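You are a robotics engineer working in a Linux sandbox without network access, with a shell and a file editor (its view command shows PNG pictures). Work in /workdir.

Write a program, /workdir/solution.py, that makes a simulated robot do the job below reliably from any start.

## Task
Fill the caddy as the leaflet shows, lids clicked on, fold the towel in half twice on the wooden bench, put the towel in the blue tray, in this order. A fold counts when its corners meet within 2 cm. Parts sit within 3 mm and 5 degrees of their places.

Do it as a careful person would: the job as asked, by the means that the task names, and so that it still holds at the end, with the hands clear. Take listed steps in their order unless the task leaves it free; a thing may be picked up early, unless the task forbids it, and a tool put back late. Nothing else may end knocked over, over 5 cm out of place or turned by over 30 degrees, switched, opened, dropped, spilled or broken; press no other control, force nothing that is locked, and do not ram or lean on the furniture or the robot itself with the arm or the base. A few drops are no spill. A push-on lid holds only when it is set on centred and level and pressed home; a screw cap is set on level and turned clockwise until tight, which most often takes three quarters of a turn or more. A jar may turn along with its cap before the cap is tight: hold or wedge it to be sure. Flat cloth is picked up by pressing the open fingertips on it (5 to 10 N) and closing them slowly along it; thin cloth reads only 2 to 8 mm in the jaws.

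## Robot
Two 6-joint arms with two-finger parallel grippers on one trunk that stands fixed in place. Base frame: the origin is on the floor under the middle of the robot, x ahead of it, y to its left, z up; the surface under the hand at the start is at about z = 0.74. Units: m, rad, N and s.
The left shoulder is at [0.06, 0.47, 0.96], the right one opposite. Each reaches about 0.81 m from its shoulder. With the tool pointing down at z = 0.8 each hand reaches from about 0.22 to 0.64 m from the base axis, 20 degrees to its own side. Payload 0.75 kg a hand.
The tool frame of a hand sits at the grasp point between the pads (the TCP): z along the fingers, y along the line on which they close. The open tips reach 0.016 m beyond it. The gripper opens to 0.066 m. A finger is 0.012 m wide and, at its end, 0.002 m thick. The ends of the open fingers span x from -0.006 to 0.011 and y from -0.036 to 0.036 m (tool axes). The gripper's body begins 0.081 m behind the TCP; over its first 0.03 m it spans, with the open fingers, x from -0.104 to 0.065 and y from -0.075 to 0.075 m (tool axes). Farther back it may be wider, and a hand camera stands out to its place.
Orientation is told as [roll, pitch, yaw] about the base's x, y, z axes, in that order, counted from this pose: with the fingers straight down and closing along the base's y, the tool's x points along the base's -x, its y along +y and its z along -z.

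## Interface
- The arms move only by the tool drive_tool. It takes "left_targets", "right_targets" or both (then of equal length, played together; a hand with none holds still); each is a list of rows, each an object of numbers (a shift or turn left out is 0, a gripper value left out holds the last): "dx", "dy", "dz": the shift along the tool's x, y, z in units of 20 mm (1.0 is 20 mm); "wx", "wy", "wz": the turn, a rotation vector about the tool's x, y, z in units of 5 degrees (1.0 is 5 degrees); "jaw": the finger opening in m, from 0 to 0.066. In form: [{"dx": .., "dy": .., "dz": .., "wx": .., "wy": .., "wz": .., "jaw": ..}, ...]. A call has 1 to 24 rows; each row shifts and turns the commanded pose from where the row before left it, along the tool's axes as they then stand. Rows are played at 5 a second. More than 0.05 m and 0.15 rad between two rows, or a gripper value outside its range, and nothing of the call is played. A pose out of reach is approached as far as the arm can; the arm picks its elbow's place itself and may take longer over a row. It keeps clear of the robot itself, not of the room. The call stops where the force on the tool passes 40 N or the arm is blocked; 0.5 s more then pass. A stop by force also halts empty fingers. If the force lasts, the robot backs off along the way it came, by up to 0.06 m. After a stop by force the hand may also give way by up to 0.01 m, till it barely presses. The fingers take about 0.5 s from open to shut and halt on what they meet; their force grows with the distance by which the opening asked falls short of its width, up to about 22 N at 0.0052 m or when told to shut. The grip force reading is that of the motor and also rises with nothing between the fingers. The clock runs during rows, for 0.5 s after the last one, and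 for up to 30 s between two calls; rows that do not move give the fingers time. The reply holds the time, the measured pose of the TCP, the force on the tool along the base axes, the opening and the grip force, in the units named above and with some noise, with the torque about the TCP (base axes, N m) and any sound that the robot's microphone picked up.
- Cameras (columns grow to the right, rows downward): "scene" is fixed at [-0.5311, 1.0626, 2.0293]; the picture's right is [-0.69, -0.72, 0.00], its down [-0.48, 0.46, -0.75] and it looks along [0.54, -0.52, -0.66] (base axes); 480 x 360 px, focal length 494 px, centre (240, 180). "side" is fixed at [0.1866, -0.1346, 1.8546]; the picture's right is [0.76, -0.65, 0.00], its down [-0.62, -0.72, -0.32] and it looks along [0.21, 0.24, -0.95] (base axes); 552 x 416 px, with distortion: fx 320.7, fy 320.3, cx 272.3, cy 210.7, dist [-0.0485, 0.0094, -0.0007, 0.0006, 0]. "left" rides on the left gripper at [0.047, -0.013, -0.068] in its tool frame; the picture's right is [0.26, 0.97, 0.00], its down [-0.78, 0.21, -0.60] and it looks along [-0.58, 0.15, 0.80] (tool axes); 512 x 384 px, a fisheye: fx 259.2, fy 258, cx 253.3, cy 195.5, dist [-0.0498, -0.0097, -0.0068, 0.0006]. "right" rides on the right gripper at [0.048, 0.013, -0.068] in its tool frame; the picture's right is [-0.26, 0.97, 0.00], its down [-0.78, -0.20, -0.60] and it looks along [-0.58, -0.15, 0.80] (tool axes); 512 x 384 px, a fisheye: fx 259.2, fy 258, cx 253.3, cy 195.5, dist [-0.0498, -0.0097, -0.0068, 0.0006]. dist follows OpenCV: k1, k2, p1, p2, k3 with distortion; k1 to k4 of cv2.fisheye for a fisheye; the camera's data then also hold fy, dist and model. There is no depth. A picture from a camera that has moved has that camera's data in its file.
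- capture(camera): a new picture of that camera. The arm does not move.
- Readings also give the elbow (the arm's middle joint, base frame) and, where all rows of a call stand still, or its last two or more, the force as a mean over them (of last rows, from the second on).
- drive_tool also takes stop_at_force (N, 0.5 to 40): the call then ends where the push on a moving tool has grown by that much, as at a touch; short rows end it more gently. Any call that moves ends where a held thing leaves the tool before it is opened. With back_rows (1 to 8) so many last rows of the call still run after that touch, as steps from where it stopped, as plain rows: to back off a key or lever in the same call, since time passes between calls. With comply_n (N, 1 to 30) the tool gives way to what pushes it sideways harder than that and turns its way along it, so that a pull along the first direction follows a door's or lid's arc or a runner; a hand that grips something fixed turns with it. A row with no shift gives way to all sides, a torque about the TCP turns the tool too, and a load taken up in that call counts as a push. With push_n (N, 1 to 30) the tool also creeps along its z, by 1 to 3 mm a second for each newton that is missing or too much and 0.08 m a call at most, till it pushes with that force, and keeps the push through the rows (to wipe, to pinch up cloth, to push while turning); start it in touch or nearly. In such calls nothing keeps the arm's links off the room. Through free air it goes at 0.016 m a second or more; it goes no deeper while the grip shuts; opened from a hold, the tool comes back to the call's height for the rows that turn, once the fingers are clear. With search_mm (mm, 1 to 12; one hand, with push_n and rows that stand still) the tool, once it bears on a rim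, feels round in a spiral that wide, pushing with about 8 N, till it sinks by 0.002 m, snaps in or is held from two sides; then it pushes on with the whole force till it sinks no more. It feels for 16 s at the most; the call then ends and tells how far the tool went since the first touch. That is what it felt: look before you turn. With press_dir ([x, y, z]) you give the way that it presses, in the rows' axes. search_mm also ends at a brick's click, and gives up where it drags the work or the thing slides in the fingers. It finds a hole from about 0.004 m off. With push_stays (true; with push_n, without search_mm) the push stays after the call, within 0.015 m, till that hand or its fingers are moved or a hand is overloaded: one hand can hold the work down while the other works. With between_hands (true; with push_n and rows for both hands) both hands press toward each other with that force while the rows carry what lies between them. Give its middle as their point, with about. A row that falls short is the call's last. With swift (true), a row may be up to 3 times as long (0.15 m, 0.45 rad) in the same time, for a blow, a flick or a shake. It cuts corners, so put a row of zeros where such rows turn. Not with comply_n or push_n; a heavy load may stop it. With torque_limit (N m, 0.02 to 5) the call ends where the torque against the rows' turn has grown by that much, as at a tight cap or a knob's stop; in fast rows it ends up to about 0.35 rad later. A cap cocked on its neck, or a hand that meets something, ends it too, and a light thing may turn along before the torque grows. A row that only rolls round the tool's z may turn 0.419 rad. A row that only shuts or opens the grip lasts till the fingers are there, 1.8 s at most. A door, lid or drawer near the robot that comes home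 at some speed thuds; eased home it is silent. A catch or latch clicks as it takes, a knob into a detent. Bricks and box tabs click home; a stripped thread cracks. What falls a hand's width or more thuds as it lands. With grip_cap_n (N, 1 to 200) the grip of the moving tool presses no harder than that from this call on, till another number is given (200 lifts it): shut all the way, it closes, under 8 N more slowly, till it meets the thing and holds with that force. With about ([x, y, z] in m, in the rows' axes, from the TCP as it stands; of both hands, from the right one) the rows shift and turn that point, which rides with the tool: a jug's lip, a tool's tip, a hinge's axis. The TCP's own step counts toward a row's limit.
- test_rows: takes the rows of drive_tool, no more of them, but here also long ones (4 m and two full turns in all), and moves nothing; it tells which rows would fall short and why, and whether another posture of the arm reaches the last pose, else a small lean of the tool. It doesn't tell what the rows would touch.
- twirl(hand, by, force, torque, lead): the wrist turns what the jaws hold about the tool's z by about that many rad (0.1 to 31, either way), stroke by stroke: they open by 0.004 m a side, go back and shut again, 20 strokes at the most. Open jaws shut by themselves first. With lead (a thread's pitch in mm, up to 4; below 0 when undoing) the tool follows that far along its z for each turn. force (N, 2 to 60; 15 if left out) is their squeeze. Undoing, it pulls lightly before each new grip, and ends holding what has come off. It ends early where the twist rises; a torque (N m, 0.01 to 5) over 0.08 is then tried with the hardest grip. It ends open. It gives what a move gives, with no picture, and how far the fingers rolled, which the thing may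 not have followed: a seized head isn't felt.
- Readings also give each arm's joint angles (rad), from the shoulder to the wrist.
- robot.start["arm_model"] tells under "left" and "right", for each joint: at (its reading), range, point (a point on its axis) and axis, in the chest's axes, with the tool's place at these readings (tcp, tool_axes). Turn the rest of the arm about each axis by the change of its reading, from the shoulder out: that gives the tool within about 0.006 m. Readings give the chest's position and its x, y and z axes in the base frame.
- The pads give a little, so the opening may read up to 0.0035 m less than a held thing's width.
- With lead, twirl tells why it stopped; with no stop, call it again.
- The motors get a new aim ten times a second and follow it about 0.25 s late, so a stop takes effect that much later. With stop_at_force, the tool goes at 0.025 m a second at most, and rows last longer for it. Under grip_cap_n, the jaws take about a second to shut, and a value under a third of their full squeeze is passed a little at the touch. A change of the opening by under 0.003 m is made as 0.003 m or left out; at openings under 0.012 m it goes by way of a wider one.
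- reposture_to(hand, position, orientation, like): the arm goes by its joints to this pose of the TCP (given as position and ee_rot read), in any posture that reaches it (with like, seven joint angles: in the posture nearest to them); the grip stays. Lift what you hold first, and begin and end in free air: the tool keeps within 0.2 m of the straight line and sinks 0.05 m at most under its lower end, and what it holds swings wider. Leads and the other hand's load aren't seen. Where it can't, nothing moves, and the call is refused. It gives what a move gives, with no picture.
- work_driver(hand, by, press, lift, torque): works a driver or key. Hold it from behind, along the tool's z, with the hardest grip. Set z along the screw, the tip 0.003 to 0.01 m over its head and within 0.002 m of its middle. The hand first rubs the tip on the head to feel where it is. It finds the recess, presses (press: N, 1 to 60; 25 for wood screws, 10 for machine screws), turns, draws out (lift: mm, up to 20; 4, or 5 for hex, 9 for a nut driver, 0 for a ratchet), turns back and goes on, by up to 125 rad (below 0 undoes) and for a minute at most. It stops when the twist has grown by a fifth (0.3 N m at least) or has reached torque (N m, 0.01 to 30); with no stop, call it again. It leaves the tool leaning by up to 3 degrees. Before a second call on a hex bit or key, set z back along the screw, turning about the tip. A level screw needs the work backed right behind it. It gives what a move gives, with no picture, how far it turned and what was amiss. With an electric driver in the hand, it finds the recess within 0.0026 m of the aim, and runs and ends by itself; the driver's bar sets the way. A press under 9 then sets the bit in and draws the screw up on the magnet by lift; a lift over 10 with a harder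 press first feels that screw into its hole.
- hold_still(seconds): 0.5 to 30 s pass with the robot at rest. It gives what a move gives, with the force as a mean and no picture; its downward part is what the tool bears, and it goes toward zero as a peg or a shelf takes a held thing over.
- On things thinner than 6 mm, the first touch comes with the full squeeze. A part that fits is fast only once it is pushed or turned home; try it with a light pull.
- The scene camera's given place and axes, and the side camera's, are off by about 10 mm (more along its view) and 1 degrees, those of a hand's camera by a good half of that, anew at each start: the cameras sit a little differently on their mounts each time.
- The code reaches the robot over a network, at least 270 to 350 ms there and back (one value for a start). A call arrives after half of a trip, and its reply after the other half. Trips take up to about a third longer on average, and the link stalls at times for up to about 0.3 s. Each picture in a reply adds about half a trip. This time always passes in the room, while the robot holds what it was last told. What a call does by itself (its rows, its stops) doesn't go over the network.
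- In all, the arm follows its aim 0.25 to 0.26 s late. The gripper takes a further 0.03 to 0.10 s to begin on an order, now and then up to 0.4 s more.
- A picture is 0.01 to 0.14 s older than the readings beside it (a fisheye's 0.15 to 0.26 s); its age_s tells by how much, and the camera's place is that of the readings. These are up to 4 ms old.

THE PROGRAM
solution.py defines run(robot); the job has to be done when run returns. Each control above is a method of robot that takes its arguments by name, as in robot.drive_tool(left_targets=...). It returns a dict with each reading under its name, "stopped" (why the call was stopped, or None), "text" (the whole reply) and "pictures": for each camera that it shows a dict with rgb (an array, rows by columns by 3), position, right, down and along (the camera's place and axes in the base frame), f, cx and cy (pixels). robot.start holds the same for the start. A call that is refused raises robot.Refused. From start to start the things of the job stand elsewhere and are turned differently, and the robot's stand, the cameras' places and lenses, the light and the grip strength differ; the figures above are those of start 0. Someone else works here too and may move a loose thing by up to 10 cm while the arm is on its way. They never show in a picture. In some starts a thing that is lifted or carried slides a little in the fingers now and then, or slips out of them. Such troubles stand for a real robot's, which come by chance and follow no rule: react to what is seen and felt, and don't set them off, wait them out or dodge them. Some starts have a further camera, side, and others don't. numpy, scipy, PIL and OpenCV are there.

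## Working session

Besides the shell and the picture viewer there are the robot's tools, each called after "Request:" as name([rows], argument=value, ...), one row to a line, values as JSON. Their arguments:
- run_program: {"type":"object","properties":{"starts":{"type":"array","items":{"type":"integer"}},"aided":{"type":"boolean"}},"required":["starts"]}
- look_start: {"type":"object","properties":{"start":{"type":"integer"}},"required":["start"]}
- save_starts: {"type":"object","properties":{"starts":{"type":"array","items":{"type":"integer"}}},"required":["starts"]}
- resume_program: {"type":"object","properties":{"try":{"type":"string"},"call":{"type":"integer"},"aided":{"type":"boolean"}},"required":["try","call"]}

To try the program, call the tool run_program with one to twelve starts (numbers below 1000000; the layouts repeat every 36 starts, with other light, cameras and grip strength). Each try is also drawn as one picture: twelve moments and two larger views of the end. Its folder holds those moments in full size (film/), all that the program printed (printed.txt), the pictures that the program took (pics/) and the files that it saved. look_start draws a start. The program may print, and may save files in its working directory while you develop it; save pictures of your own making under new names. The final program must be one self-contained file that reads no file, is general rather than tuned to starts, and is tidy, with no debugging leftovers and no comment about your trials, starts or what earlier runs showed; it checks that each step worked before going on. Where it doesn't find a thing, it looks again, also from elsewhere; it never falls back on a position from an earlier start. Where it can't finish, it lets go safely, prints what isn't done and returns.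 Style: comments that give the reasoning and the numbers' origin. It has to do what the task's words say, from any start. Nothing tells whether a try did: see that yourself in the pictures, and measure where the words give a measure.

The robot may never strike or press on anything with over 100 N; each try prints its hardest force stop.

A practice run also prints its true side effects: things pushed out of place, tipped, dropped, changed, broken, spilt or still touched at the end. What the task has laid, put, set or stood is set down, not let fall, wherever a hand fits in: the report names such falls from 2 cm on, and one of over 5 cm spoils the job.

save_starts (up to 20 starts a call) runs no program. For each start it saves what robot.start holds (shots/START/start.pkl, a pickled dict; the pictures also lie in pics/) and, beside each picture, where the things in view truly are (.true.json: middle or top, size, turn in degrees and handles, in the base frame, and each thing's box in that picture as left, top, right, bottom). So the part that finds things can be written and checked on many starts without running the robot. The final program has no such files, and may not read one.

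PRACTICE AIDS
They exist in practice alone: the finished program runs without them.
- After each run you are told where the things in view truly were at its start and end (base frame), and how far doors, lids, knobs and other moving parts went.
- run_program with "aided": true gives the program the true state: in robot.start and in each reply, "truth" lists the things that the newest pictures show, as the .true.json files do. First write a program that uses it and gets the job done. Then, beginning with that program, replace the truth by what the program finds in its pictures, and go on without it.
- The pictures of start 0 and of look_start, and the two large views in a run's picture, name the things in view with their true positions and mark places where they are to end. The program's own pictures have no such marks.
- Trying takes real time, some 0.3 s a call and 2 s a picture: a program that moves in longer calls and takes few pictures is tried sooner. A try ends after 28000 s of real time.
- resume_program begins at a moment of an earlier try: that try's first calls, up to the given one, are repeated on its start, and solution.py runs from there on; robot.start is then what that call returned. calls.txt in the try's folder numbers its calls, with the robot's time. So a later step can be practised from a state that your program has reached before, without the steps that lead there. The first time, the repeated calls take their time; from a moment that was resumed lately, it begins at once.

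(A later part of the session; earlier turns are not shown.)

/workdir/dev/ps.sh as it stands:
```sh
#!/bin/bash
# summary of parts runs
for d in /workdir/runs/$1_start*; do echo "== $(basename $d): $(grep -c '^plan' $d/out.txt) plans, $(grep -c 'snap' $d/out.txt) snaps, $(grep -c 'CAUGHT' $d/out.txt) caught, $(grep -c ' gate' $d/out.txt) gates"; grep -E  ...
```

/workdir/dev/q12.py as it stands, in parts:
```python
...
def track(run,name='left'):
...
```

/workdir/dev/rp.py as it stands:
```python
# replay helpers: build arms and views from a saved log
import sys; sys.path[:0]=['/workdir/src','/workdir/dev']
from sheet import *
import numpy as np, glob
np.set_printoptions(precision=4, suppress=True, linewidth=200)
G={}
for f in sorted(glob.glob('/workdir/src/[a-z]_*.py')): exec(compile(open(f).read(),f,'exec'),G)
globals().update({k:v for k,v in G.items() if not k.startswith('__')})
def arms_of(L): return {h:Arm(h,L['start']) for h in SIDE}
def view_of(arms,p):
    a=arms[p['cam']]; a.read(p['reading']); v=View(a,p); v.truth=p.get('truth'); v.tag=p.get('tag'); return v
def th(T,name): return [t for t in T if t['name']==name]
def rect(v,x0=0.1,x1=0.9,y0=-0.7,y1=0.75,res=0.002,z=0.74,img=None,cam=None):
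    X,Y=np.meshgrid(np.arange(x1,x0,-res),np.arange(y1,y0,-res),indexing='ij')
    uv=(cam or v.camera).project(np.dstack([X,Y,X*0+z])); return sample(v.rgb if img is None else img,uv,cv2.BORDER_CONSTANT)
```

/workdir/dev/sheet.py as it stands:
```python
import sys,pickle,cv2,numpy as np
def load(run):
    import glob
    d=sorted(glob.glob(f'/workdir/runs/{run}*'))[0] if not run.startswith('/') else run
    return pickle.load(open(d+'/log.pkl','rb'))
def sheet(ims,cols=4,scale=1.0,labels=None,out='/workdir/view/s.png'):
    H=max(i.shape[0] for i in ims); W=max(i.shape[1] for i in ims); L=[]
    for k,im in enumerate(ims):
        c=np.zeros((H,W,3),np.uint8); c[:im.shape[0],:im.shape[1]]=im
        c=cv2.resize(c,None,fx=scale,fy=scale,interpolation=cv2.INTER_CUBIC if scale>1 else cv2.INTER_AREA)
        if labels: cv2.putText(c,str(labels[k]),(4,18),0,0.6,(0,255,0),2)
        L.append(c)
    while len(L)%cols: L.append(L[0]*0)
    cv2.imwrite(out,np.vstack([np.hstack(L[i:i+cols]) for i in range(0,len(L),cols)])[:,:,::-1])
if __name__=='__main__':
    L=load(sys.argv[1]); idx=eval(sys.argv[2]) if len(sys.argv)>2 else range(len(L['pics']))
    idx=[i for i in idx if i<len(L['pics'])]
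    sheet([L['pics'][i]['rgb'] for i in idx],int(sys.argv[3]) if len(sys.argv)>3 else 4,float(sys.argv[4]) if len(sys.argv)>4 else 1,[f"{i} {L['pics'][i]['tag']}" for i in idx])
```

Request:
run_program(starts=[0,3,5,28], aided=true)

```text
start 0: the program ran to its end; ended at 504 s after 290 calls; force stops 0; side effects: none; picture: runs/031_start0/film.png
truly, at the start (base frame, m): topping caddy middle [0.378, 0.372, 0.755], turned -93.0 degrees; syrup bottle middle [0.579, 0.334, 0.799], turned -173.0 degrees; oil bottle middle [0.547, 0.628, 0.799], turned -78.0 degrees; sugar shaker middle [0.42, 0.554, 0.772], turned -99.0 degrees; cocoa shaker middle [0.645, 0.557, 0.772], turned 7.0 degrees; bottle lid middle [0.398, 0.484, 0.757], turned -155.0 degrees; bottle lid middle [0.356, 0.554, 0.757], turned 43.0 degrees; shaker lid middle [0.754, 0.345, 0.747], turned -170.0 degrees; shaker lid middle [0.609, 0.406, 0.747], turned -11.0 degrees; towel middle [0.452, 0.054, 0.741], its own corners [[0.286, -0.179, 0.741], [0.604, -0.183, 0.741], [0.611, 0.279, 0.741], [0.294, 0.282, 0.743]], 100% lying open; wooden bench top [0.56, 0.05, 0.74], turned -90.0 degrees; blue tray top [0.415, -0.315, 0.745], turned -90.0 degrees; blue tray middle [0.415, -0.315, 0.755], turned -90.0 degrees
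truly, at the end (base frame, m): topping caddy middle [0.378, 0.372, 0.755], turned -93.0 degrees; syrup bottle middle [0.411, 0.402, 0.807], turned -162.0 degrees; oil bottle middle [0.406, 0.34, 0.807], turned -73.0 degrees; sugar shaker middle [0.349, 0.406, 0.78], turned -110.0 degrees; cocoa shaker middle [0.346, 0.343, 0.78], turned 24.0 degrees; bottle lid middle [0.411, 0.402, 0.854], turned -140.0 degrees; bottle lid middle [0.406, 0.34, 0.854], turned 44.0 degrees; shaker lid middle [0.346, 0.343, 0.811], turned 143.0 degrees; shaker lid middle [0.349, 0.406, 0.811], turned -7.0 degrees; towel middle [0.452, 0.054, 0.741], its own corners [[0.286, -0.179, 0.741], [0.604, -0.183, 0.741], [0.611, 0.279, 0.741], [0.294, 0.282, 0.743]], 100% lying open; wooden bench top [0.56, 0.05, 0.74], turned -90.0 degrees; blue tray top [0.415, -0.315, 0.745], turned -90.0 degrees; blue tray middle [0.415, -0.315, 0.755], turned -90.0 degrees; topping set leaflet middle [0.769, 0.044, 0.873], turned -84.0 degrees

start 3: the program ran to its end; ended at 437 s after 255 calls; force stops 0; side effects: none; picture: runs/031_start3/film.png
truly, at the start (base frame, m): topping caddy middle [0.272, 0.323, 0.755], turned -91.0 degrees; syrup bottle middle [0.478, 0.332, 0.799], turned 111.0 degrees; oil bottle middle [0.569, 0.428, 0.799], turned 66.0 degrees; sugar shaker middle [0.389, 0.399, 0.772], turned 84.0 degrees; cocoa shaker middle [0.486, 0.532, 0.772], turned -131.0 degrees; bottle lid middle [0.453, 0.456, 0.757], turned 95.0 degrees; bottle lid middle [0.381, 0.471, 0.757], turned 12.0 degrees; shaker lid middle [0.383, 0.283, 0.747], turned -26.0 degrees; shaker lid middle [0.645, 0.349, 0.747], turned -134.0 degrees; towel middle [0.402, 0.004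, 0.741], its own corners [[0.236, -0.229, 0.741], [0.554, -0.233, 0.741], [0.561, 0.229, 0.741], [0.244, 0.232, 0.743]], 100% lying open; wooden bench top [0.51, 0.0, 0.74], turned -90.0 degrees; blue tray top [0.365, -0.365, 0.745], turned -90.0 degrees; topping set leaflet middle [0.728, 0.064, 0.873], turned -96.0 degrees; blue tray middle [0.365, -0.365, 0.755], turned -90.0 degrees
truly, at the end (base frame, m): topping caddy middle [0.272, 0.323, 0.755], turned -91.0 degrees; syrup bottle middle [0.304, 0.354, 0.807], turned 129.0 degrees; oil bottle middle [0.303, 0.292, 0.807], turned 98.0 degrees; sugar shaker middle [0.242, 0.354, 0.78], turned 96.0 degrees; cocoa shaker middle [0.242, 0.293, 0.78], turned -111.0 degrees; bottle lid middle [0.304, 0.354, 0.854], turned 97.0 degrees; bottle lid middle [0.303, 0.292, 0.854], turned 31.0 degrees; shaker lid middle [0.242, 0.354, 0.811], turned 103.0 degrees; shaker lid middle [0.242, 0.293, 0.811], turned -126.0 degrees; towel middle [0.402, 0.004, 0.741], its own corners [[0.236, -0.229, 0.741], [0.554, -0.233, 0.741], [0.561, 0.229, 0.741], [0.244, 0.232, 0.743]], 100% lying open; wooden bench top [0.51, 0.0, 0.74], turned -90.0 degrees; blue tray top [0.365, -0.365, 0.745], turned -90.0 degrees; blue tray middle [0.365, -0.365, 0.755], turned -90.0 degrees

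start 5: the program crashed; ended at 382 s after 139 calls; force stops 0; side effects: none; picture: runs/031_start5/film.png
truly, at the start (base frame, m): topping caddy middle [0.326, 0.36, 0.755], turned -92.0 degrees; syrup bottle middle [0.797, 0.372, 0.799], turned -175.0 degrees; oil bottle middle [0.639, 0.44, 0.799], turned 38.0 degrees; sugar shaker middle [0.671, 0.339, 0.772], turned 57.0 degrees; cocoa shaker middle [0.341, 0.502, 0.772], turned 148.0 degrees; bottle lid middle [0.447, 0.574, 0.757], turned -73.0 degrees; bottle lid middle [0.656, 0.53, 0.757], turned 168.0 degrees; shaker lid middle [0.504, 0.312, 0.747], turned 3.0 degrees; shaker lid middle [0.553, 0.389, 0.747], turned 26.0 degrees; towel middle [0.402, 0.053, 0.741], its own corners [[0.232, -0.177, 0.741], [0.55, -0.186, 0.741], [0.565, 0.275, 0.741], [0.248, 0.284, 0.743]], 100% lying open; wooden bench top [0.56, 0.05, 0.74], turned -90.0 degrees; blue tray top [0.415, -0.315, 0.745], turned -90.0 degrees; blue tray middle [0.415, -0.315, 0.755], turned -90.0 degrees
truly, at the end (base frame, m): topping caddy middle [0.326, 0.36, 0.755], turned -92.0 degrees; syrup bottle middle [0.797, 0.372, 0.799], turned -175.0 degrees; oil bottle middle [0.639, 0.44, 0.799], turned 38.0 degrees; sugar shaker middle [0.671, 0.339, 0.772], turned 57.0 degrees; cocoa shaker middle [0.341, 0.502, 0.772], turned 148.0 degrees; bottle lid middle [0.447, 0.574, 0.757], turned -73.0 degrees; bottle lid middle [0.656, 0.53, 0.757], turned 168.0 degrees; shaker lid middle [0.504, 0.312, 0.747], turned 3.0 degrees; shaker lid middle [0.553, 0.389, 0.747], turned 26.0 degrees; towel middle [0.402, 0.053, 0.741], its own corners [[0.232, -0.177, 0.741], [0.55, -0.186, 0.741], [0.565, 0.275,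 0.741], [0.248, 0.284, 0.743]], 100% lying open; wooden bench top [0.56, 0.05, 0.74], turned -90.0 degrees; blue tray top [0.415, -0.315, 0.745], turned -90.0 degrees; blue tray middle [0.415, -0.315, 0.755], turned -90.0 degrees; topping set leaflet middle [0.786, 0.06, 0.873], turned -95.0 degrees
Traceback (most recent call last):
  File "solution.py", line 5, in run
    Filler(rig).fill()
    ~~~~~~~~~~~~~~~~^^
  File "/workdir/src/h_caddy.py", line 479, in fill
    self.keep_trying(lambda: self.bring(item), lambda: item.home)
    ~~~~~~~~~~~~~~~~^^^^^^^^^^^^^^^^^^^^^^^^^^^^^^^^^^^^^^^^^^^^^
  File "/workdir/src/h_caddy.py", line 458, in keep_trying
    raise either(trouble, Trouble('a part does not go home'))
  File "/workdir/src/h_caddy.py", line 452, in keep_trying
    step()
    ~~~~^^
  File "/workdir/src/h_caddy.py", line 479, in <lambda>
    self.keep_trying(lambda: self.bring(item), lambda: item.home)
                             ~~~~~~~~~~^^^^^^
  File "/workdir/src/h_caddy.py", line 466, in bring
    self.pick_up(item, yaw, lean)
    ~~~~~~~~~~~~^^^^^^^^^^^^^^^^^
  File "/workdir/src/h_caddy.py", line 309, in pick_up
    raise Astray(f'the {item.part.name} has moved')
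<run_path>.Astray: the syrup bottle has moved

start 28: the program ran to its end; ended at 424 s after 245 calls; force stops 0; side effects: none; picture: runs/031_start28/film.png
truly, at the start (base frame, m): topping caddy middle [0.358, 0.353, 0.755], turned -87.0 degrees; syrup bottle middle [0.467, 0.575, 0.799], turned 156.0 degrees; oil bottle middle [0.572, 0.386, 0.799], turned -76.0 degrees; sugar shaker middle [0.606, 0.456, 0.772], turned -174.0 degrees; cocoa shaker middle [0.64, 0.339, 0.772], turned -35.0 degrees; bottle lid middle [0.622, 0.272, 0.757], turned -58.0 degrees; bottle lid middle [0.477, 0.36, 0.757], turned -65.0 degrees; shaker lid middle [0.778, 0.401, 0.747], turned 96.0 degrees; shaker lid middle [0.518, 0.478, 0.747], turned 2.0 degrees; towel middle [0.463, 0.008, 0.741], its own corners [[0.314, -0.236, 0.741], [0.631, -0.217, 0.741], [0.606, 0.243, 0.741], [0.289, 0.224, 0.743]], 100% lying open; wooden bench top [0.61, 0.0, 0.74], turned -90.0 degrees; blue tray top [0.465, -0.365, 0.745], turned -90.0 degrees; blue tray middle [0.465, -0.365, 0.755], turned -90.0 degrees
truly, at the end (base frame, m): topping caddy middle [0.358, 0.354, 0.755], turned -87.0 degrees; syrup bottle middle [0.386, 0.387, 0.807], turned 145.0 degrees; oil bottle middle [0.391, 0.326, 0.807], turned -33.0 degrees; sugar shaker middle [0.325, 0.383, 0.78], turned -167.0 degrees; cocoa shaker middle [0.329, 0.32, 0.78], turned 10.0 degrees; bottle lid middle [0.391, 0.326, 0.854], turned -35.0 degrees; bottle lid middle [0.386, 0.387, 0.854], turned -44.0 degrees; shaker lid middle [0.329, 0.32, 0.811], turned 46.0 degrees; shaker lid middle [0.325, 0.383, 0.811], turned 4.0 degrees; towel middle [0.463, 0.008, 0.741], its own corners [[0.314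, -0.236, 0.741], [0.631, -0.217, 0.741], [0.606, 0.243, 0.741], [0.289, 0.224, 0.743]], 100% lying open; wooden bench top [0.61, 0.0, 0.74], turned -90.0 degrees; blue tray top [0.465, -0.365, 0.745], turned -90.0 degrees; blue tray middle [0.465, -0.365, 0.755], turned -90.0 degrees
```

```bash
cd /workdir; dev/ps.sh 031; sed -n 1,30p runs/031_start5/out.txt | cut -c1-150; cd dev; python - <<'EOF'
from sheet import *
L=load('031_start5'); i=[k for k,p in enumerate(L['pics']) if p['tag']=='above'][:2]
M=load('031_start0'); j=[k for k,p in enumerate(M['pics']) if p['tag']=='hand']
sheet([L['pics'][k]['rgb'] for k in i]+[M['pics'][k]['rgb'] for k in j],2,1.2)
EOF
```

```text
== 031_start0: 11 plans, 4 snaps, 0 caught, 10 gates
ASTRAY the syrup bottle has moved
plan shaker lid [0.7584 0.3429 0.74  ] -10 45 False 351.4
[241] STOPPED stopped in row 6 (left hand): the held thing left the tool; the commanded pose is now the measured one
[241] t=412.9 LOST l p=[0.644  0.3547 0.9188] e=[0. 0. 0.] eR=[0. 0. 0.] F=[-8.4  0.5 -0.3] jaw=0.0
ASTRAY the shaker lid slipped out of the fingers
== 031_start28: 9 plans, 4 snaps, 0 caught, 9 gates
plan shaker lid [0.7795 0.4016 0.74  ] -5 45 False 342.6
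== 031_start3: 8 plans, 4 snaps, 0 caught, 14 gates
== 031_start5: 8 plans, 0 snaps, 0 caught, 0 gates
plan syrup bottle [0.7989 0.3708 0.74  ] -8 50 False 39.9
ASTRAY the syrup bottle has moved
plan syrup bottle [0.7959 0.3717 0.74  ] -8 50 False 77.0
ASTRAY the syrup bottle has moved
plan syrup bottle [0.796  0.3717 0.74  ] -8 50 False 122.9
ASTRAY the syrup bottle has moved
plan syrup bottle [0.7955 0.3719 0.74  ] -8 50 False 169.0
ASTRAY the syrup bottle has moved
plan syrup bottle [0.796  0.3721 0.74  ] -8 50 False 215.4
ASTRAY the syrup bottle has moved
plan syrup bottle [0.7963 0.3716 0.74  ] -8 50 False 261.2
ASTRAY the syrup bottle has moved
plan syrup bottle [0.7957 0.3719 0.74  ] -8 50 False 307.3
ASTRAY the syrup bottle has moved
plan syrup bottle [0.7958 0.3722 0.74  ] -8 50 False 356.5
ASTRAY the syrup bottle has moved
    raise Astray(f'the {item.part.name} has moved')
<run_path>.Astray: the syrup bottle has moved
[15] found caddy q=0.00 tilt=[0. 0.] err [1.1 1.  0. ] true [0.326, 0.36, 0.755] tilt 0
[15] found leaflet q=0.00 tilt=[0. 0.] 
[15] found syrup bottle q=0.00 tilt=[0. 0.] err [ 1.9 -1.2 -0. ] true [0.797, 0.372, 0.799] tilt 0
[15] found oil bottle q=0.00 tilt=[0. 0.] err [ 1.8 -0.8 -0. ] true [0.639, 0.44, 0.799] tilt 0
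[15] found cocoa shaker q=0.00 tilt=[0. 0.] err [ 1.4 -0.3  0. ] true [0.341, 0.502, 0.772] tilt 0
[15] found sugar shaker q=0.00 tilt=[0. 0.] err [ 0.5 -0.4  0. ] true [0.671, 0.339, 0.772] tilt 0
[15] found bottle lid q=0.00 tilt=[0. 0.] err [ 2.1  2.3 -0.1] true [0.447, 0.574, 0.757] tilt 0
[15] found bottle lid q=0.00 tilt=[0. 0.] err [ 2.  -0.9 -0.1] true [0.656, 0.53, 0.757] tilt 0
[15] found shaker lid q=0.00 tilt=[0. 0.] err [ 1.  -1.   0.2] true [0.504, 0.312, 0.747] tilt 0
[15] found shaker lid q=0.00 tilt=[0. 0.] err [3.4 0.4 0.2] true [0.553, 0.389, 0.747] tilt 0
label 0 0 0.9437229437229437 1.0
plan syrup bottle [0.7989 0.3708 0.74  ] -8 50 False 39.9
ASTRAY the syrup bottle has moved
[35] found caddy q=0.00 tilt=[0. 0.] err [1.9 0.4 0. ] true [0.326, 0.36, 0.755] tilt 0
[35] found leaflet q=0.00 tilt=[0. 0.] 
[35] found syrup bottle q=0.00 tilt=[0. 0.] err [-1.1 -0.3 -0. ] true [0.797, 0.372, 0.799] tilt 0
[35] found oil bottle q=0.00 tilt=[0. 0.] err [ 2.7  0.3 -0. ] true [0.639, 0.44, 0.799] tilt 0
[35] found cocoa shaker q=0.00 tilt=[0. 0.] err [2.1 0.7 0. ] true [0.341, 0.502, 0.772] tilt 0
[35] found sugar shaker q=0.00 tilt=[0. 0.] err [ 0.9 -2.7  0. ] true [0.671, 0.339, 0.772] tilt 0
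[35] found bottle lid q=0.00 tilt=[0. 0.] err [ 1.2 -1.2 -0.1] true [0.656, 0.53, 0.757] tilt 0
[35] found bottle lid q=0.00 tilt=[0. 0.] err [ 0.6  2.3 -0.1] true [0.447, 0.574, 0.757] tilt 0
[35] found shaker lid q=0.00 tilt=[0. 0.] err [ 3.4 -0.5  0.2] true [0.553, 0.389, 0.747] tilt 0
[35] found shaker lid q=0.00 tilt=[0. 0.] err [ 2.3 -0.5  0.2] true [0.504, 0.312, 0.747] tilt 0
plan syrup bottle [0.7959 0.3717 0.74  ] -8 50 False 77.0
ASTRAY the syrup bottle has moved
[52] found caddy q=0.00 tilt=[0. 0.] err [0.8 0.3 0. ] true [0.326, 0.36, 0.755] tilt 0
[52] found leaflet q=0.00 tilt=[0. 0.] 
[52] found syrup bottle q=0.00 tilt=[0. 0.] err [-1.  -0.3 -0. ] true [0.797, 0.372, 0.799] tilt 0
[52] found oil bottle q=0.00 tilt=[0. 0.] err [ 2.9  0.3 -0. ] true [0.639, 0.44, 0.799] tilt 0
[52] found cocoa shaker q=0.00 tilt=[0. 0.] err [1.9 0.8 0. ] true [0.341, 0.502, 0.772] tilt 0
```

View /workdir/view/s.png

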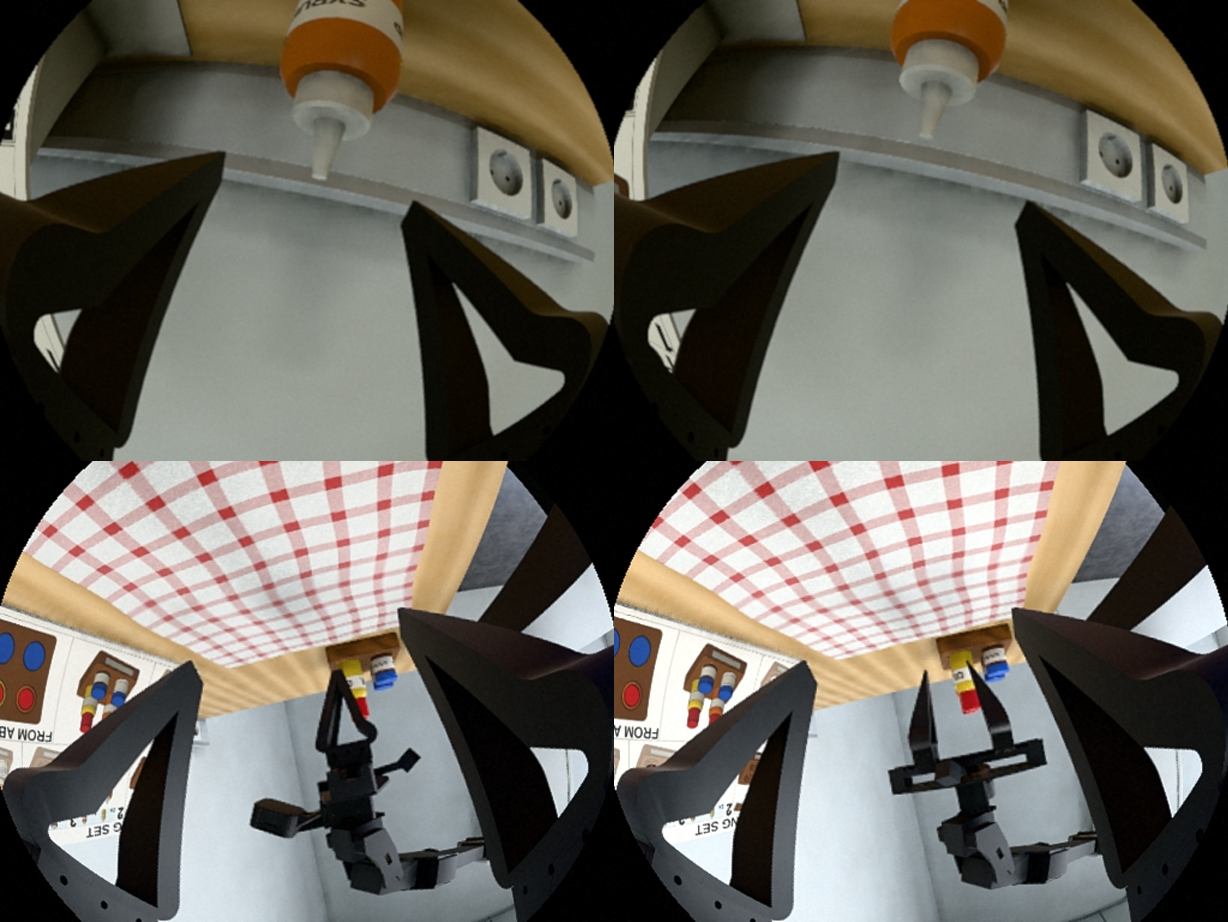

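```bash
cd /workdir; awk '/plan shaker lid \[0.758/,/zzz/' runs/031_start0/out.txt | cut -c1-150 | head -40; grep -h "slid" runs/031_start0/out.txt | awk '{print}' | tr -s ' ' | tr '\n' ';'; cd dev; python - <<'EOF'
from sheet import *
L=load('031_start0')
for n in range(236,243):
    c=L['log'][n]; r=c['reply']; print(n+1,c['name'],len(c['kw'].get('left_targets',[])),r.get('t'),r.get('left_position'),r.get('left_opening'),[l for l in r['text'].split('\n') if 'heard' in l or 'stopped' in l])
EOF
```

```text
plan shaker lid [0.7584 0.3429 0.74  ] -10 45 False 351.4
[207] above shaker lid q=0.98 tilt=[0.4 0.6] err [-0.3 -8.2 -1.4] true [0.754, 0.345, 0.747] tilt 0
[211] at shaker lid q=1.00 tilt=[0.8 0.8] err [-0.2 -8.2 -1.6] true [0.754, 0.345, 0.747] tilt 0
   grip miss [-0.8 -0.3 -0.2]
[215] held shaker lid q=1.00 tilt=[-0.3 -0.9] err [-3.5 -7.1 -4.8] true [0.645, 0.36, 0.784] tilt 1
    slid [ 0.5  0.4 -0.5] 45.4 [np.float64(1.0), np.float64(1.0)]
   press 0.004 0.0 [-0.3  0.2  4.8] [-9.4 -0.6  3.6] 0.0399
   press 0.0 0.0 [-0.5  0.1  0.9] [-10.3  -0.3   4.2] 0.0399
   press -0.004 0.0 [-1.2  0.  -3.8] [-9.5 -0.1  4.6] 0.0399
   press -0.008 0.0 [ 1.2 -0.2 -3.9] [-7.7 -1.8  6. ] 0.0399
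   press -0.0039 0.0 [ 1.2 -0.2 -3.9] [ 5.8 -0.2 -2. ] 0.0399
plan shaker lid [0.6412 0.3498 0.74  ] -12 15 True 385.9
[226] above shaker lid q=1.00 tilt=[0.4 0.5] err [-0.3 -2.9 -0.6] true [0.645, 0.358, 0.747] tilt 0
[230] at shaker lid q=0.98 tilt=[0.9 0.7] err [-0.5 -2.7 -0.5] true [0.645, 0.358, 0.747] tilt 0
   grip miss [-1.   0.8 -1.9]
[234] at shaker lid q=1.00 tilt=[1.  0.5] err [-0.5 -2.9 -0.3] true [0.645, 0.358, 0.747] tilt 0
   grip miss [ 4.3 -0.8  4.9]
[238] at shaker lid q=1.00 tilt=[1.3 0.6] err [-0.5 -2.9 -0.4] true [0.645, 0.358, 0.747] tilt 0
   grip miss [4.6 0.3 5.8]
set 0.01 -3.3569051061618493
[241] STOPPED stopped in row 6 (left hand): the held thing left the tool; the commanded pose is now the measured one
[241] t=412.9 LOST l p=[0.644  0.3547 0.9188] e=[0. 0. 0.] eR=[0. 0. 0.] F=[-8.4  0.5 -0.3] jaw=0.0
ASTRAY the shaker lid slipped out of the fingers
[257] found caddy q=0.00 tilt=[0. 0.] err [-1.9  1.6  0. ] true [0.378, 0.372, 0.755] tilt 0
[257] found leaflet q=0.00 tilt=[0. 0.] 
[257] found syrup bottle q=0.00 tilt=[0. 0.] err [-2.3  0.9 -0. ] true [0.411, 0.402, 0.807] tilt 0
[257] found oil bottle q=0.00 tilt=[0. 0.] err [-0.6  1.  -0. ] true [0.406, 0.34, 0.807] tilt 0
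[257] found sugar shaker q=0.00 tilt=[0. 0.] err [-2.2  0.3  0. ] true [0.349, 0.406, 0.78] tilt 0
[257] found cocoa shaker q=0.00 tilt=[0. 0.] err [-2.5  1.3  0. ] true [0.346, 0.343, 0.78] tilt 0
[257] found bottle lid q=0.00 tilt=[0. 0.] err [-2.3  0.9  0.1] true [0.411, 0.402, 0.854] tilt 0
[257] found bottle lid q=0.00 tilt=[0. 0.] err [-0.6  1.   0.1] true [0.406, 0.34, 0.854] tilt 0
[257] found shaker lid q=0.00 tilt=[0. 0.] err [-2.2  0.3  0.3] true [0.349, 0.406, 0.811] tilt 0
[257] found shaker lid q=0.00 tilt=[0. 0.] err [ 3.4 -3.4  0.2] true [0.638, 0.339, 0.747] tilt 0
plan shaker lid [0.6414 0.3356 0.74  ] -13 15 True 439.0
[260] above shaker lid q=0.98 tilt=[0.2 0.3] err [ 0.3 -2.6 -0.4] true [0.638, 0.339, 0.747] tilt 0
[264] at shaker lid q=0.98 tilt=[1.2 0.7] err [-0.1 -2.8 -0.2] true [0.638, 0.339, 0.747] tilt 0
   grip miss [-0.8 -0.3 -1.7]
set 0.01 -3.059850382637428
[268] held shaker lid q=0.97 tilt=[-2.5  0.7] err [2.5 0.  0.8] true [0.341, 0.347, 0.897] tilt 3
    slid [-0.4  0.5 -0.1] 14.9 [np.float64(0.97), np.float64(0.88)]
 slid [-0.8 0.1 -0.2] 14.7 [np.float64(0.85), np.float64(0.85)]; slid [ 0.1 -0.1 -0.1] 14.8 [np.float64(0.87), np.float64(0.87)]; slid [ 0.8 -0.3 -0. ] 14.5 [np.float64(0.83), np.float64(0.82)]; slid [0.6 0.2 1.4] 14.6 [np.float64(0.93), np.float64(0.94)]; slid [-1. -0.4 0.7] 15.3 [np.float64(0.86), np.float64(0.84)]; slid [ 0.2 -0. -0. ] 15.8 [np.float64(0.9), np.float64(0.88)]; slid [-0.3 0. -0.3] 15.1 [np.float64(0.77), np.float64(0.76)]; slid [ 0.1 -0.3 -0.1] 15.2 [np.float64(0.86), np.float64(0.86)]; slid [0.3 0.2 0.1] 15.0 [np.float64(1.0), np.float64(1.0)]; slid [ 0.1 -0. -0. ] 15.2 [np.float64(1.0), np.float64(1.0)]; slid [-0.3 0.2 -0.6] 14.6 [np.float64(1.0), np.float64(1.0)]; slid [-0. 0.1 0.1] 15.0 [np.float64(0.97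), np.float64(0.97)]; slid [ 0.6 0.3 -0.1] 15.6 [np.float64(0.97), np.float64(0.97)]; slid [ 0. -0.1 -0.1] 14.8 [np.float64(0.97), np.float64(0.97)]; slid [ 0.5 0.4 -0.5] 45.4 [np.float64(1.0), np.float64(1.0)]; slid [-0.4 0.5 -0.1] 14.9 [np.float64(0.97), np.float64(0.88)]; slid [ 0.2 -0.2 -0.3] 15.3 [np.float64(0.94), np.float64(0.94)];237 drive_tool 2 405.5 [0.6478, 0.3538, 0.7664] 0.0589 []
238 capture 0 None None None []
239 drive_tool 4 408.8 [0.6468, 0.354, 0.7654] 0.0399 []
240 drive_tool 4 410.5 [0.6412, 0.3555, 0.7696] 0.0399 []
241 drive_tool 23 412.9 [0.644, 0.3547, 0.9188] 0.0 ['stopped in row 6 (left hand): the held thing left the tool; the commanded pose is now the measured one']
242 drive_tool 3 414.8 [0.6437, 0.3554, 0.9166] 0.0589 []
243 drive_tool 3 416.2 [0.6454, 0.3569, 1.0325] 0.0589 []
```

```bash
cd /workdir/dev; cat q12.py; python - <<'EOF'
from sheet import *
np.set_printoptions(precision=4,suppress=True,linewidth=200)
L=load('031_start0')
print(np.round(L['start']['arm_model']['left']['range'],3).tolist())
for n in range(222,243):
    c=L['log'][n]; r=c['reply']
    if c['name']=='capture': continue
    rows=c['kw']['left_targets']
    print(n+1,len(rows),np.array([[r_.get(k,0) for k in('dx','dy','dz')] for r_ in rows]).sum(0)*20,r.get('left_position'),r['left_joint angles'],r['left_contact_force'],[l for l in r['text'].split('\n') if 'row' in l][:1])
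EOF
```

```text
from rp import *
def track(run,name='left'):
    L=load(run); a=Arm(name,L['start']); p,R=a.command; q=a.joints; out=[]
    for n,c in enumerate(L['log']):
        if c['name']=='capture':
            pic=[x for x in L['pics'] if x['call']==n+1][0]
            if pic['cam']==name and out:
                a.read_camera(pic); out[-1]['late']=a.inverse(*a.reading,a.joints)[0]
            continue
        rows=c['kw'].get(name+'_targets',[]); cmds=[]
        for r in rows:
            p=p+R@np.array([r.get(k,0) for k in('dx','dy','dz')])*0.02; R=R@turn(np.array([r.get(k,0) for k in('wx','wy','wz')])*5*DEG)
            q,_=a.inverse(p,R,q); cmds.append(q)
        a.read(c['reply']); m,_=a.inverse(*a.reading,a.joints)
        if c['reply'].get('stopped') or 'out of reach' in c['reply']['text']: p,R=a.reading
        if rows: out.append(dict(n=n+1,cmd=q,cmds=cmds,m=m,rows=len(rows),t=c['reply']['t'],F=a.force,raw=a.joints))
    return out
if __name__=='__main__':
    O=track(sys.argv[1]); lo,hi=int(sys.argv[2]),int(sys.argv[3])
    for a,b in zip(O,O[1:]):
        if lo<=b['n']<=hi: print(b['n'],b['rows'],'dcmd',np.degrees(b['cmd']-a['cmd']).round(2),'dm',np.degrees(b['m']-a['m']).round(2),'lag',np.degrees(b['cmd']-b['m']).round(2),('late '+str(np.degrees(b['late']-b['m']).round(2))) if 'late' in b else '')
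[[-3.054, 3.054], [-1.815, 1.222], [0.0, 0.0], [0.035, 3.107], [-3.054, 3.054], [-1.833, 2.199], [-3.054, 3.054]]
223 3 [0 0 0] [0.6385, 0.3527, 0.7541] [-0.012, 0.96, 0.0, 1.279, 1.033, 0.813, -1.88] [10.5, -0.3, -2.5] []
224 3 [-22.324   -1.3277 -17.5295] [0.6373, 0.3535, 0.7764] [-0.012, 0.908, 0.0, 1.295, 0.99, 0.834, -1.822] [10.2, 1.0, -5.7] []
225 20 [-10.7235  -1.3792   1.1889] [0.6405, 0.3477, 0.7927] [0.215, 0.878, 0.0, 1.103, -0.026, 0.911, -0.047] [-9.6, 3.1, 1.6] []
227 3 [ 2.0545 12.4561 21.1656] [0.6448, 0.3544, 0.771] [0.206, 0.927, 0.0, 1.082, -0.04, 0.885, -0.045] [-12.7, 2.4, 3.6] []
228 2 [5.4482 0.3567 8.995 ] [0.6468, 0.3558, 0.7653] [0.202, 0.939, 0.0, 1.082, -0.037, 0.866, -0.045] [-4.7, 1.1, 2.3] []
229 2 [ 2.213  -7.1379  5.3172] [0.6446, 0.3542, 0.7572] [0.206, 0.953, 0.0, 1.082, -0.042, 0.86, -0.038] [-6.7, 2.0, 2.9] []
231 3 [ -7.9022   7.2768 -20.5491] [0.6418, 0.355, 0.7629] [0.206, 0.941, 0.0, 1.082, -0.042, 0.888, -0.042] [6.2, -1.3, -3.7] []
232 2 [-4.1577  1.1848 -0.3419] [0.6468, 0.3552, 0.7652] [0.202, 0.939, 0.0, 1.082, -0.038, 0.866, -0.045] [9.3, -3.1, -4.7] []
233 2 [ 7.6657 -6.6625 12.1494] [0.6481, 0.3549, 0.7657] [0.202, 0.939, 0.0, 1.084, -0.04, 0.857, -0.044] [5.4, -0.5, 0.8] []
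235 3 [ -3.0861   0.1917 -13.6563] [0.6433, 0.3556, 0.7659] [0.206, 0.935, 0.0, 1.084, -0.047, 0.883, -0.037] [11.2, -1.7, -5.2] []
236 2 [3.1601 4.3229 9.366 ] [0.6446, 0.3547, 0.7665] [0.206, 0.935, 0.0, 1.086, -0.044, 0.874, -0.038] [6.6, -2.1, -0.7] []
237 2 [1.366  0.0032 6.8955] [0.6478, 0.3538, 0.7664] [0.204, 0.935, 0.0, 1.089, -0.035, 0.852, -0.045] [-1.9, -0.5, 1.7] []
239 4 [0 0 0] [0.6468, 0.354, 0.7654] [0.202, 0.935, 0.0, 1.091, -0.031, 0.853, -0.049] [-6.0, 0.0, 2.6] []
240 4 [ -9.4315  -3.1254 -23.1528] [0.6412, 0.3555, 0.7696] [0.206, 0.927, 0.0, 1.087, -0.042, 0.897, -0.04] [1.9, 0.8, -4.6] []
241 23 [ 238.7458  -61.23   -221.1694] [0.644, 0.3547, 0.9188] [0.209, 0.731, 0.0, 0.946, -0.045, 1.201, -0.031] [-8.4, 0.5, -0.3] ['stopped in row 6 (left hand): the held thing left the tool; the commanded pose is now the measured one']
242 3 [0 0 0] [0.6437, 0.3554, 0.9166] [0.209, 0.737, 0.0, 0.944, -0.049, 1.204, -0.031] [-13.9, 2.2, -1.0] []
243 3 [ -34.8744    6.4282 -111.7346] [0.6454, 0.3569, 1.0325] [0.209, 0.752, 0.0, 0.532, -0.054, 1.552, -0.031] [-15.7, 3.8, -4.9] []
```

```bash
cd /workdir/dev; cat plot.py | head -30; python q12.py 031_start0 224 243; cat > q16.py <<'EOF'
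from q12 import *
for run in sys.argv[1:]:
    O=track(run); L=load(run); R=[]
    for a,b in zip(O,O[1:]):
        r=L['log'][b['n']-1]['reply']; p=np.array(r['left_position']); rad=np.hypot(p[0]-0.06,p[1]-0.47)
        c=[a['cmd']]+b['cmds']
        R.append((rad,p[2],*np.degrees(b['m']-a['m']),*np.degrees(b['cmd']-b['m']),*np.degrees(c[-1]-c[max(0,len(c)-4)])))
    R=np.array(R); print(run)
    for j in range(3):
        for lo,hi in((0.1,0.3),(0.3,0.4),(0.4,0.5),(0.5,0.58),(0.58,0.8)):
            s=(R[:,0]>=lo)&(R[:,0]<hi); up=s&(R[:,2+j]>0.3)&(R[:,14+j]>0.1); dn=s&(R[:,2+j]<-0.3)&(R[:,14+j]<-0.1)
            f=lambda m:f'{np.median(R[m,8+j]):.2f}±{R[m,8+j].std():.2f}({m.sum()})' if m.sum() else '-'
            print(' j',j,lo,hi,'+',f(up),'-',f(dn))
EOF
python q16.py 031_start0 031_start28
```

```text
import numpy as np, cv2
COL=[(200,30,30),(30,130,30),(30,30,220),(200,120,0),(150,0,150),(0,150,150),(0,0,0)]
def panel(series,title='',W=480,H=340,line=False):
    im=np.full((H,W,3),255,np.uint8); xs=np.concatenate([np.ravel(s[0]) for s in series]); ys=np.concatenate([np.ravel(s[1]) for s in series])
    x0,x1,y0,y1=xs.min(),xs.max()+1e-9,ys.min(),ys.max()+1e-9
    T=lambda x,y:(int(45+(x-x0)/(x1-x0)*(W-60)),int(H-25-(y-y0)/(y1-y0)*(H-50)))
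    def ticks(a,b):
        st=10**np.floor(np.log10((b-a)/3)); st*=[1,2,5][int(np.searchsorted([2,5],(b-a)/3/st))]; return np.arange(np.ceil(a/st),b/st)*st
    for x in ticks(x0,x1): cv2.line(im,T(x,y0),T(x,y1),(220,)*3); cv2.putText(im,f'{x:.3g}',(T(x,y0)[0]-10,H-8),0,0.4,(0,0,0))
    for y in ticks(y0,y1): cv2.line(im,T(x0,y),T(x1,y),(220,)*3); cv2.putText(im,f'{y:.3g}',(2,T(x0,y)[1]+4),0,0.4,(0,0,0))
    for k,s in enumerate(series):
        P=[T(x,y) for x,y in zip(np.ravel(s[0]),np.ravel(s[1]))]
        for p in P: cv2.circle(im,p,2,COL[k%7],-1)
        if line: cv2.polylines(im,[np.array(P)],False,COL[k%7])
    cv2.putText(im,title,(50,16),0,0.5,(0,0,0)); return im
def show(ims,cols=3):
    from sheet import sheet; sheet(ims,cols)
224 3 dcmd [ 0.48 -3.57  0.93 -2.16  1.27  3.15] dm [-0.03 -2.97  0.8  -2.35  1.32  3.15] lag [ 0.15 -2.12  0.97  0.72 -0.57 -0.72] 
225 20 dcmd [ 13.08  -0.23 -11.63 -59.28   3.91 102.81] dm [ 13.04  -1.7  -10.92 -58.32   4.37 101.85] lag [ 0.19 -0.64  0.26 -0.25 -1.03  0.24] late [-0.02  0.02  0.01  0.03 -0.12 -0.08]
227 3 dcmd [-1.1   2.86 -1.37 -0.67 -1.69 -0.15] dm [-0.53  2.88 -1.23 -0.77 -1.47  0.  ] lag [-0.39 -0.67  0.13 -0.14 -1.24  0.09] 
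228 2 dcmd [-0.06  0.71  0.63 -0.2  -0.93  0.71] dm [-0.25  0.64 -0.    0.26 -1.14  0.03] lag [-0.2  -0.6   0.76 -0.6  -1.03  0.77] 
229 2 dcmd [ 0.72  0.6   0.02 -0.3  -0.31  0.23] dm [ 0.26  0.79  0.02 -0.29 -0.29  0.45] lag [ 0.26 -0.8   0.77 -0.61 -1.04  0.55] late [-0.01 -0.01  0.04 -0.06 -0.09 -0.01]
231 3 dcmd [-0.59 -2.28  0.06  0.15  1.33 -0.64] dm [ 0.02 -0.69  0.05 -0.11  1.49 -0.2 ] lag [-0.35 -2.39  0.78 -0.35 -1.2   0.1 ] 
232 2 dcmd [-0.13 -0.02 -0.04  0.16 -1.12 -0.08] dm [-0.2  -0.07 -0.1   0.3  -1.2  -0.33] lag [-0.28 -2.34  0.85 -0.49 -1.12  0.35] 
233 2 dcmd [ 0.63  1.24  0.28 -0.38 -0.39  0.75] dm [ 0.04 -0.09  0.18 -0.18 -0.6   0.29] lag [ 0.3  -1.01  0.95 -0.69 -0.91  0.81] late [-0.05  0.03  0.02  0.05 -0.06 -0.11]
235 3 dcmd [ 0.07 -1.49  0.   -0.01  1.64  0.01] dm [ 0.13 -0.16  0.02 -0.33  1.56  0.26] lag [ 0.25 -2.33  0.93 -0.36 -0.83  0.56] 
236 2 dcmd [-0.61  0.98  0.03  0.51 -0.93 -0.71] dm [ 0.01 -0.   -0.06  0.17 -0.34 -0.07] lag [-0.37 -1.35  1.01 -0.02 -1.42 -0.07] 
237 2 dcmd [-0.08  0.73  0.06  0.17 -0.98 -0.19] dm [-0.11 -0.03  0.29  0.47 -1.46 -0.35] lag [-0.34 -0.59  0.78 -0.32 -0.94  0.08] late [-0.05  0.02  0.02  0.06 -0.08 -0.1 ]
239 4 dcmd [0. 0. 0. 0. 0. 0.] dm [-0.07  0.07  0.01  0.27  0.21 -0.36] lag [-0.28 -0.66  0.76 -0.59 -1.15  0.44] 
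240 4 dcmd [ 0.59 -2.09 -0.93 -0.5   2.74  0.64] dm [ 0.12 -0.56 -0.07 -0.54  2.4   0.48] lag [ 0.19 -2.2  -0.09 -0.55 -0.81  0.6 ] 
241 23 dcmd [ 18.6  -62.18  69.64 -12.11  -7.46  34.68] dm [  0.21 -11.17  -8.11  -0.24  17.35   0.61] lag [ 18.58 -53.21  77.66 -12.42 -25.62  34.67] 
242 3 dcmd [-18.58  53.21 -77.66  12.42  25.62 -34.67] dm [ 0.02  0.34 -0.27 -0.23  0.37 -0.03] lag [-0.02 -0.34  0.27  0.24 -0.37  0.03] 
243 3 dcmd [  0.25   1.95 -25.79  -0.49  21.53   0.12] dm [  0.02   0.71 -23.12  -0.4   19.63   0.12] lag [ 0.21  0.9  -2.4   0.14  1.53  0.03] 
031_start0
 j 0 0.1 0.3 + 0.50±0.15(5) - -0.14±0.15(4)
 j 0 0.3 0.4 + 0.43±0.30(16) - -0.06±0.21(8)
 j 0 0.4 0.5 + 0.28±0.00(1) - -0.11±0.18(6)
 j 0 0.5 0.58 + - - -0.08±0.26(2)
 j 0 0.58 0.8 + 0.26±0.11(2) - -0.16±0.23(2)
 j 1 0.1 0.3 + 0.78±0.30(16) - -0.80±0.40(6)
 j 1 0.3 0.4 + 0.22±0.19(58) - -0.77±0.25(17)
 j 1 0.4 0.5 + -0.51±0.00(1) - -1.68±0.42(5)
 j 1 0.5 0.58 + -0.27±0.22(15) - -1.96±0.20(4)
 j 1 0.58 0.8 + -0.40±0.30(24) - -2.21±16.88(8)
 j 2 0.1 0.3 + 0.58±0.45(12) - -0.21±0.05(2)
 j 2 0.3 0.4 + 0.57±0.31(35) - -0.36±0.37(14)
 j 2 0.4 0.5 + 1.01±0.52(5) - -0.14±0.00(1)
 j 2 0.5 0.58 + 0.80±0.32(4) - -0.31±0.29(5)
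 j 2 0.58 0.8 + 0.82±0.21(10) - 0.01±0.75(10)
031_start28
 j 0 0.1 0.3 + 0.66±0.09(5) - 0.08±0.03(3)
 j 0 0.3 0.4 + 0.36±0.11(10) - 0.08±0.27(5)
 j 0 0.4 0.5 + 0.40±0.01(2) - -0.34±0.17(4)
 j 0 0.5 0.58 + 0.37±0.00(1) - -
 j 0 0.58 0.8 + 0.28±0.14(2) - -0.28±0.00(1)
 j 1 0.1 0.3 + 0.86±0.18(17) - -0.68±0.41(6)
 j 1 0.3 0.4 + 0.37±0.29(48) - -0.77±0.34(13)
 j 1 0.4 0.5 + 0.19±0.29(13) - -1.29±0.24(4)
 j 1 0.5 0.58 + -0.06±0.19(9) - -1.67±0.21(4)
 j 1 0.58 0.8 + -0.37±0.18(19) - -2.18±0.25(6)
 j 2 0.1 0.3 + 0.59±0.47(11) - -0.31±0.17(2)
 j 2 0.3 0.4 + 0.44±0.25(35) - -0.33±0.16(6)
 j 2 0.4 0.5 + 0.35±0.36(5) - -0.41±0.71(3)
 j 2 0.5 0.58 + 0.15±0.40(6) - -0.81±0.28(5)
 j 2 0.58 0.8 + 0.44±0.40(6) - -0.22±0.47(7)
```

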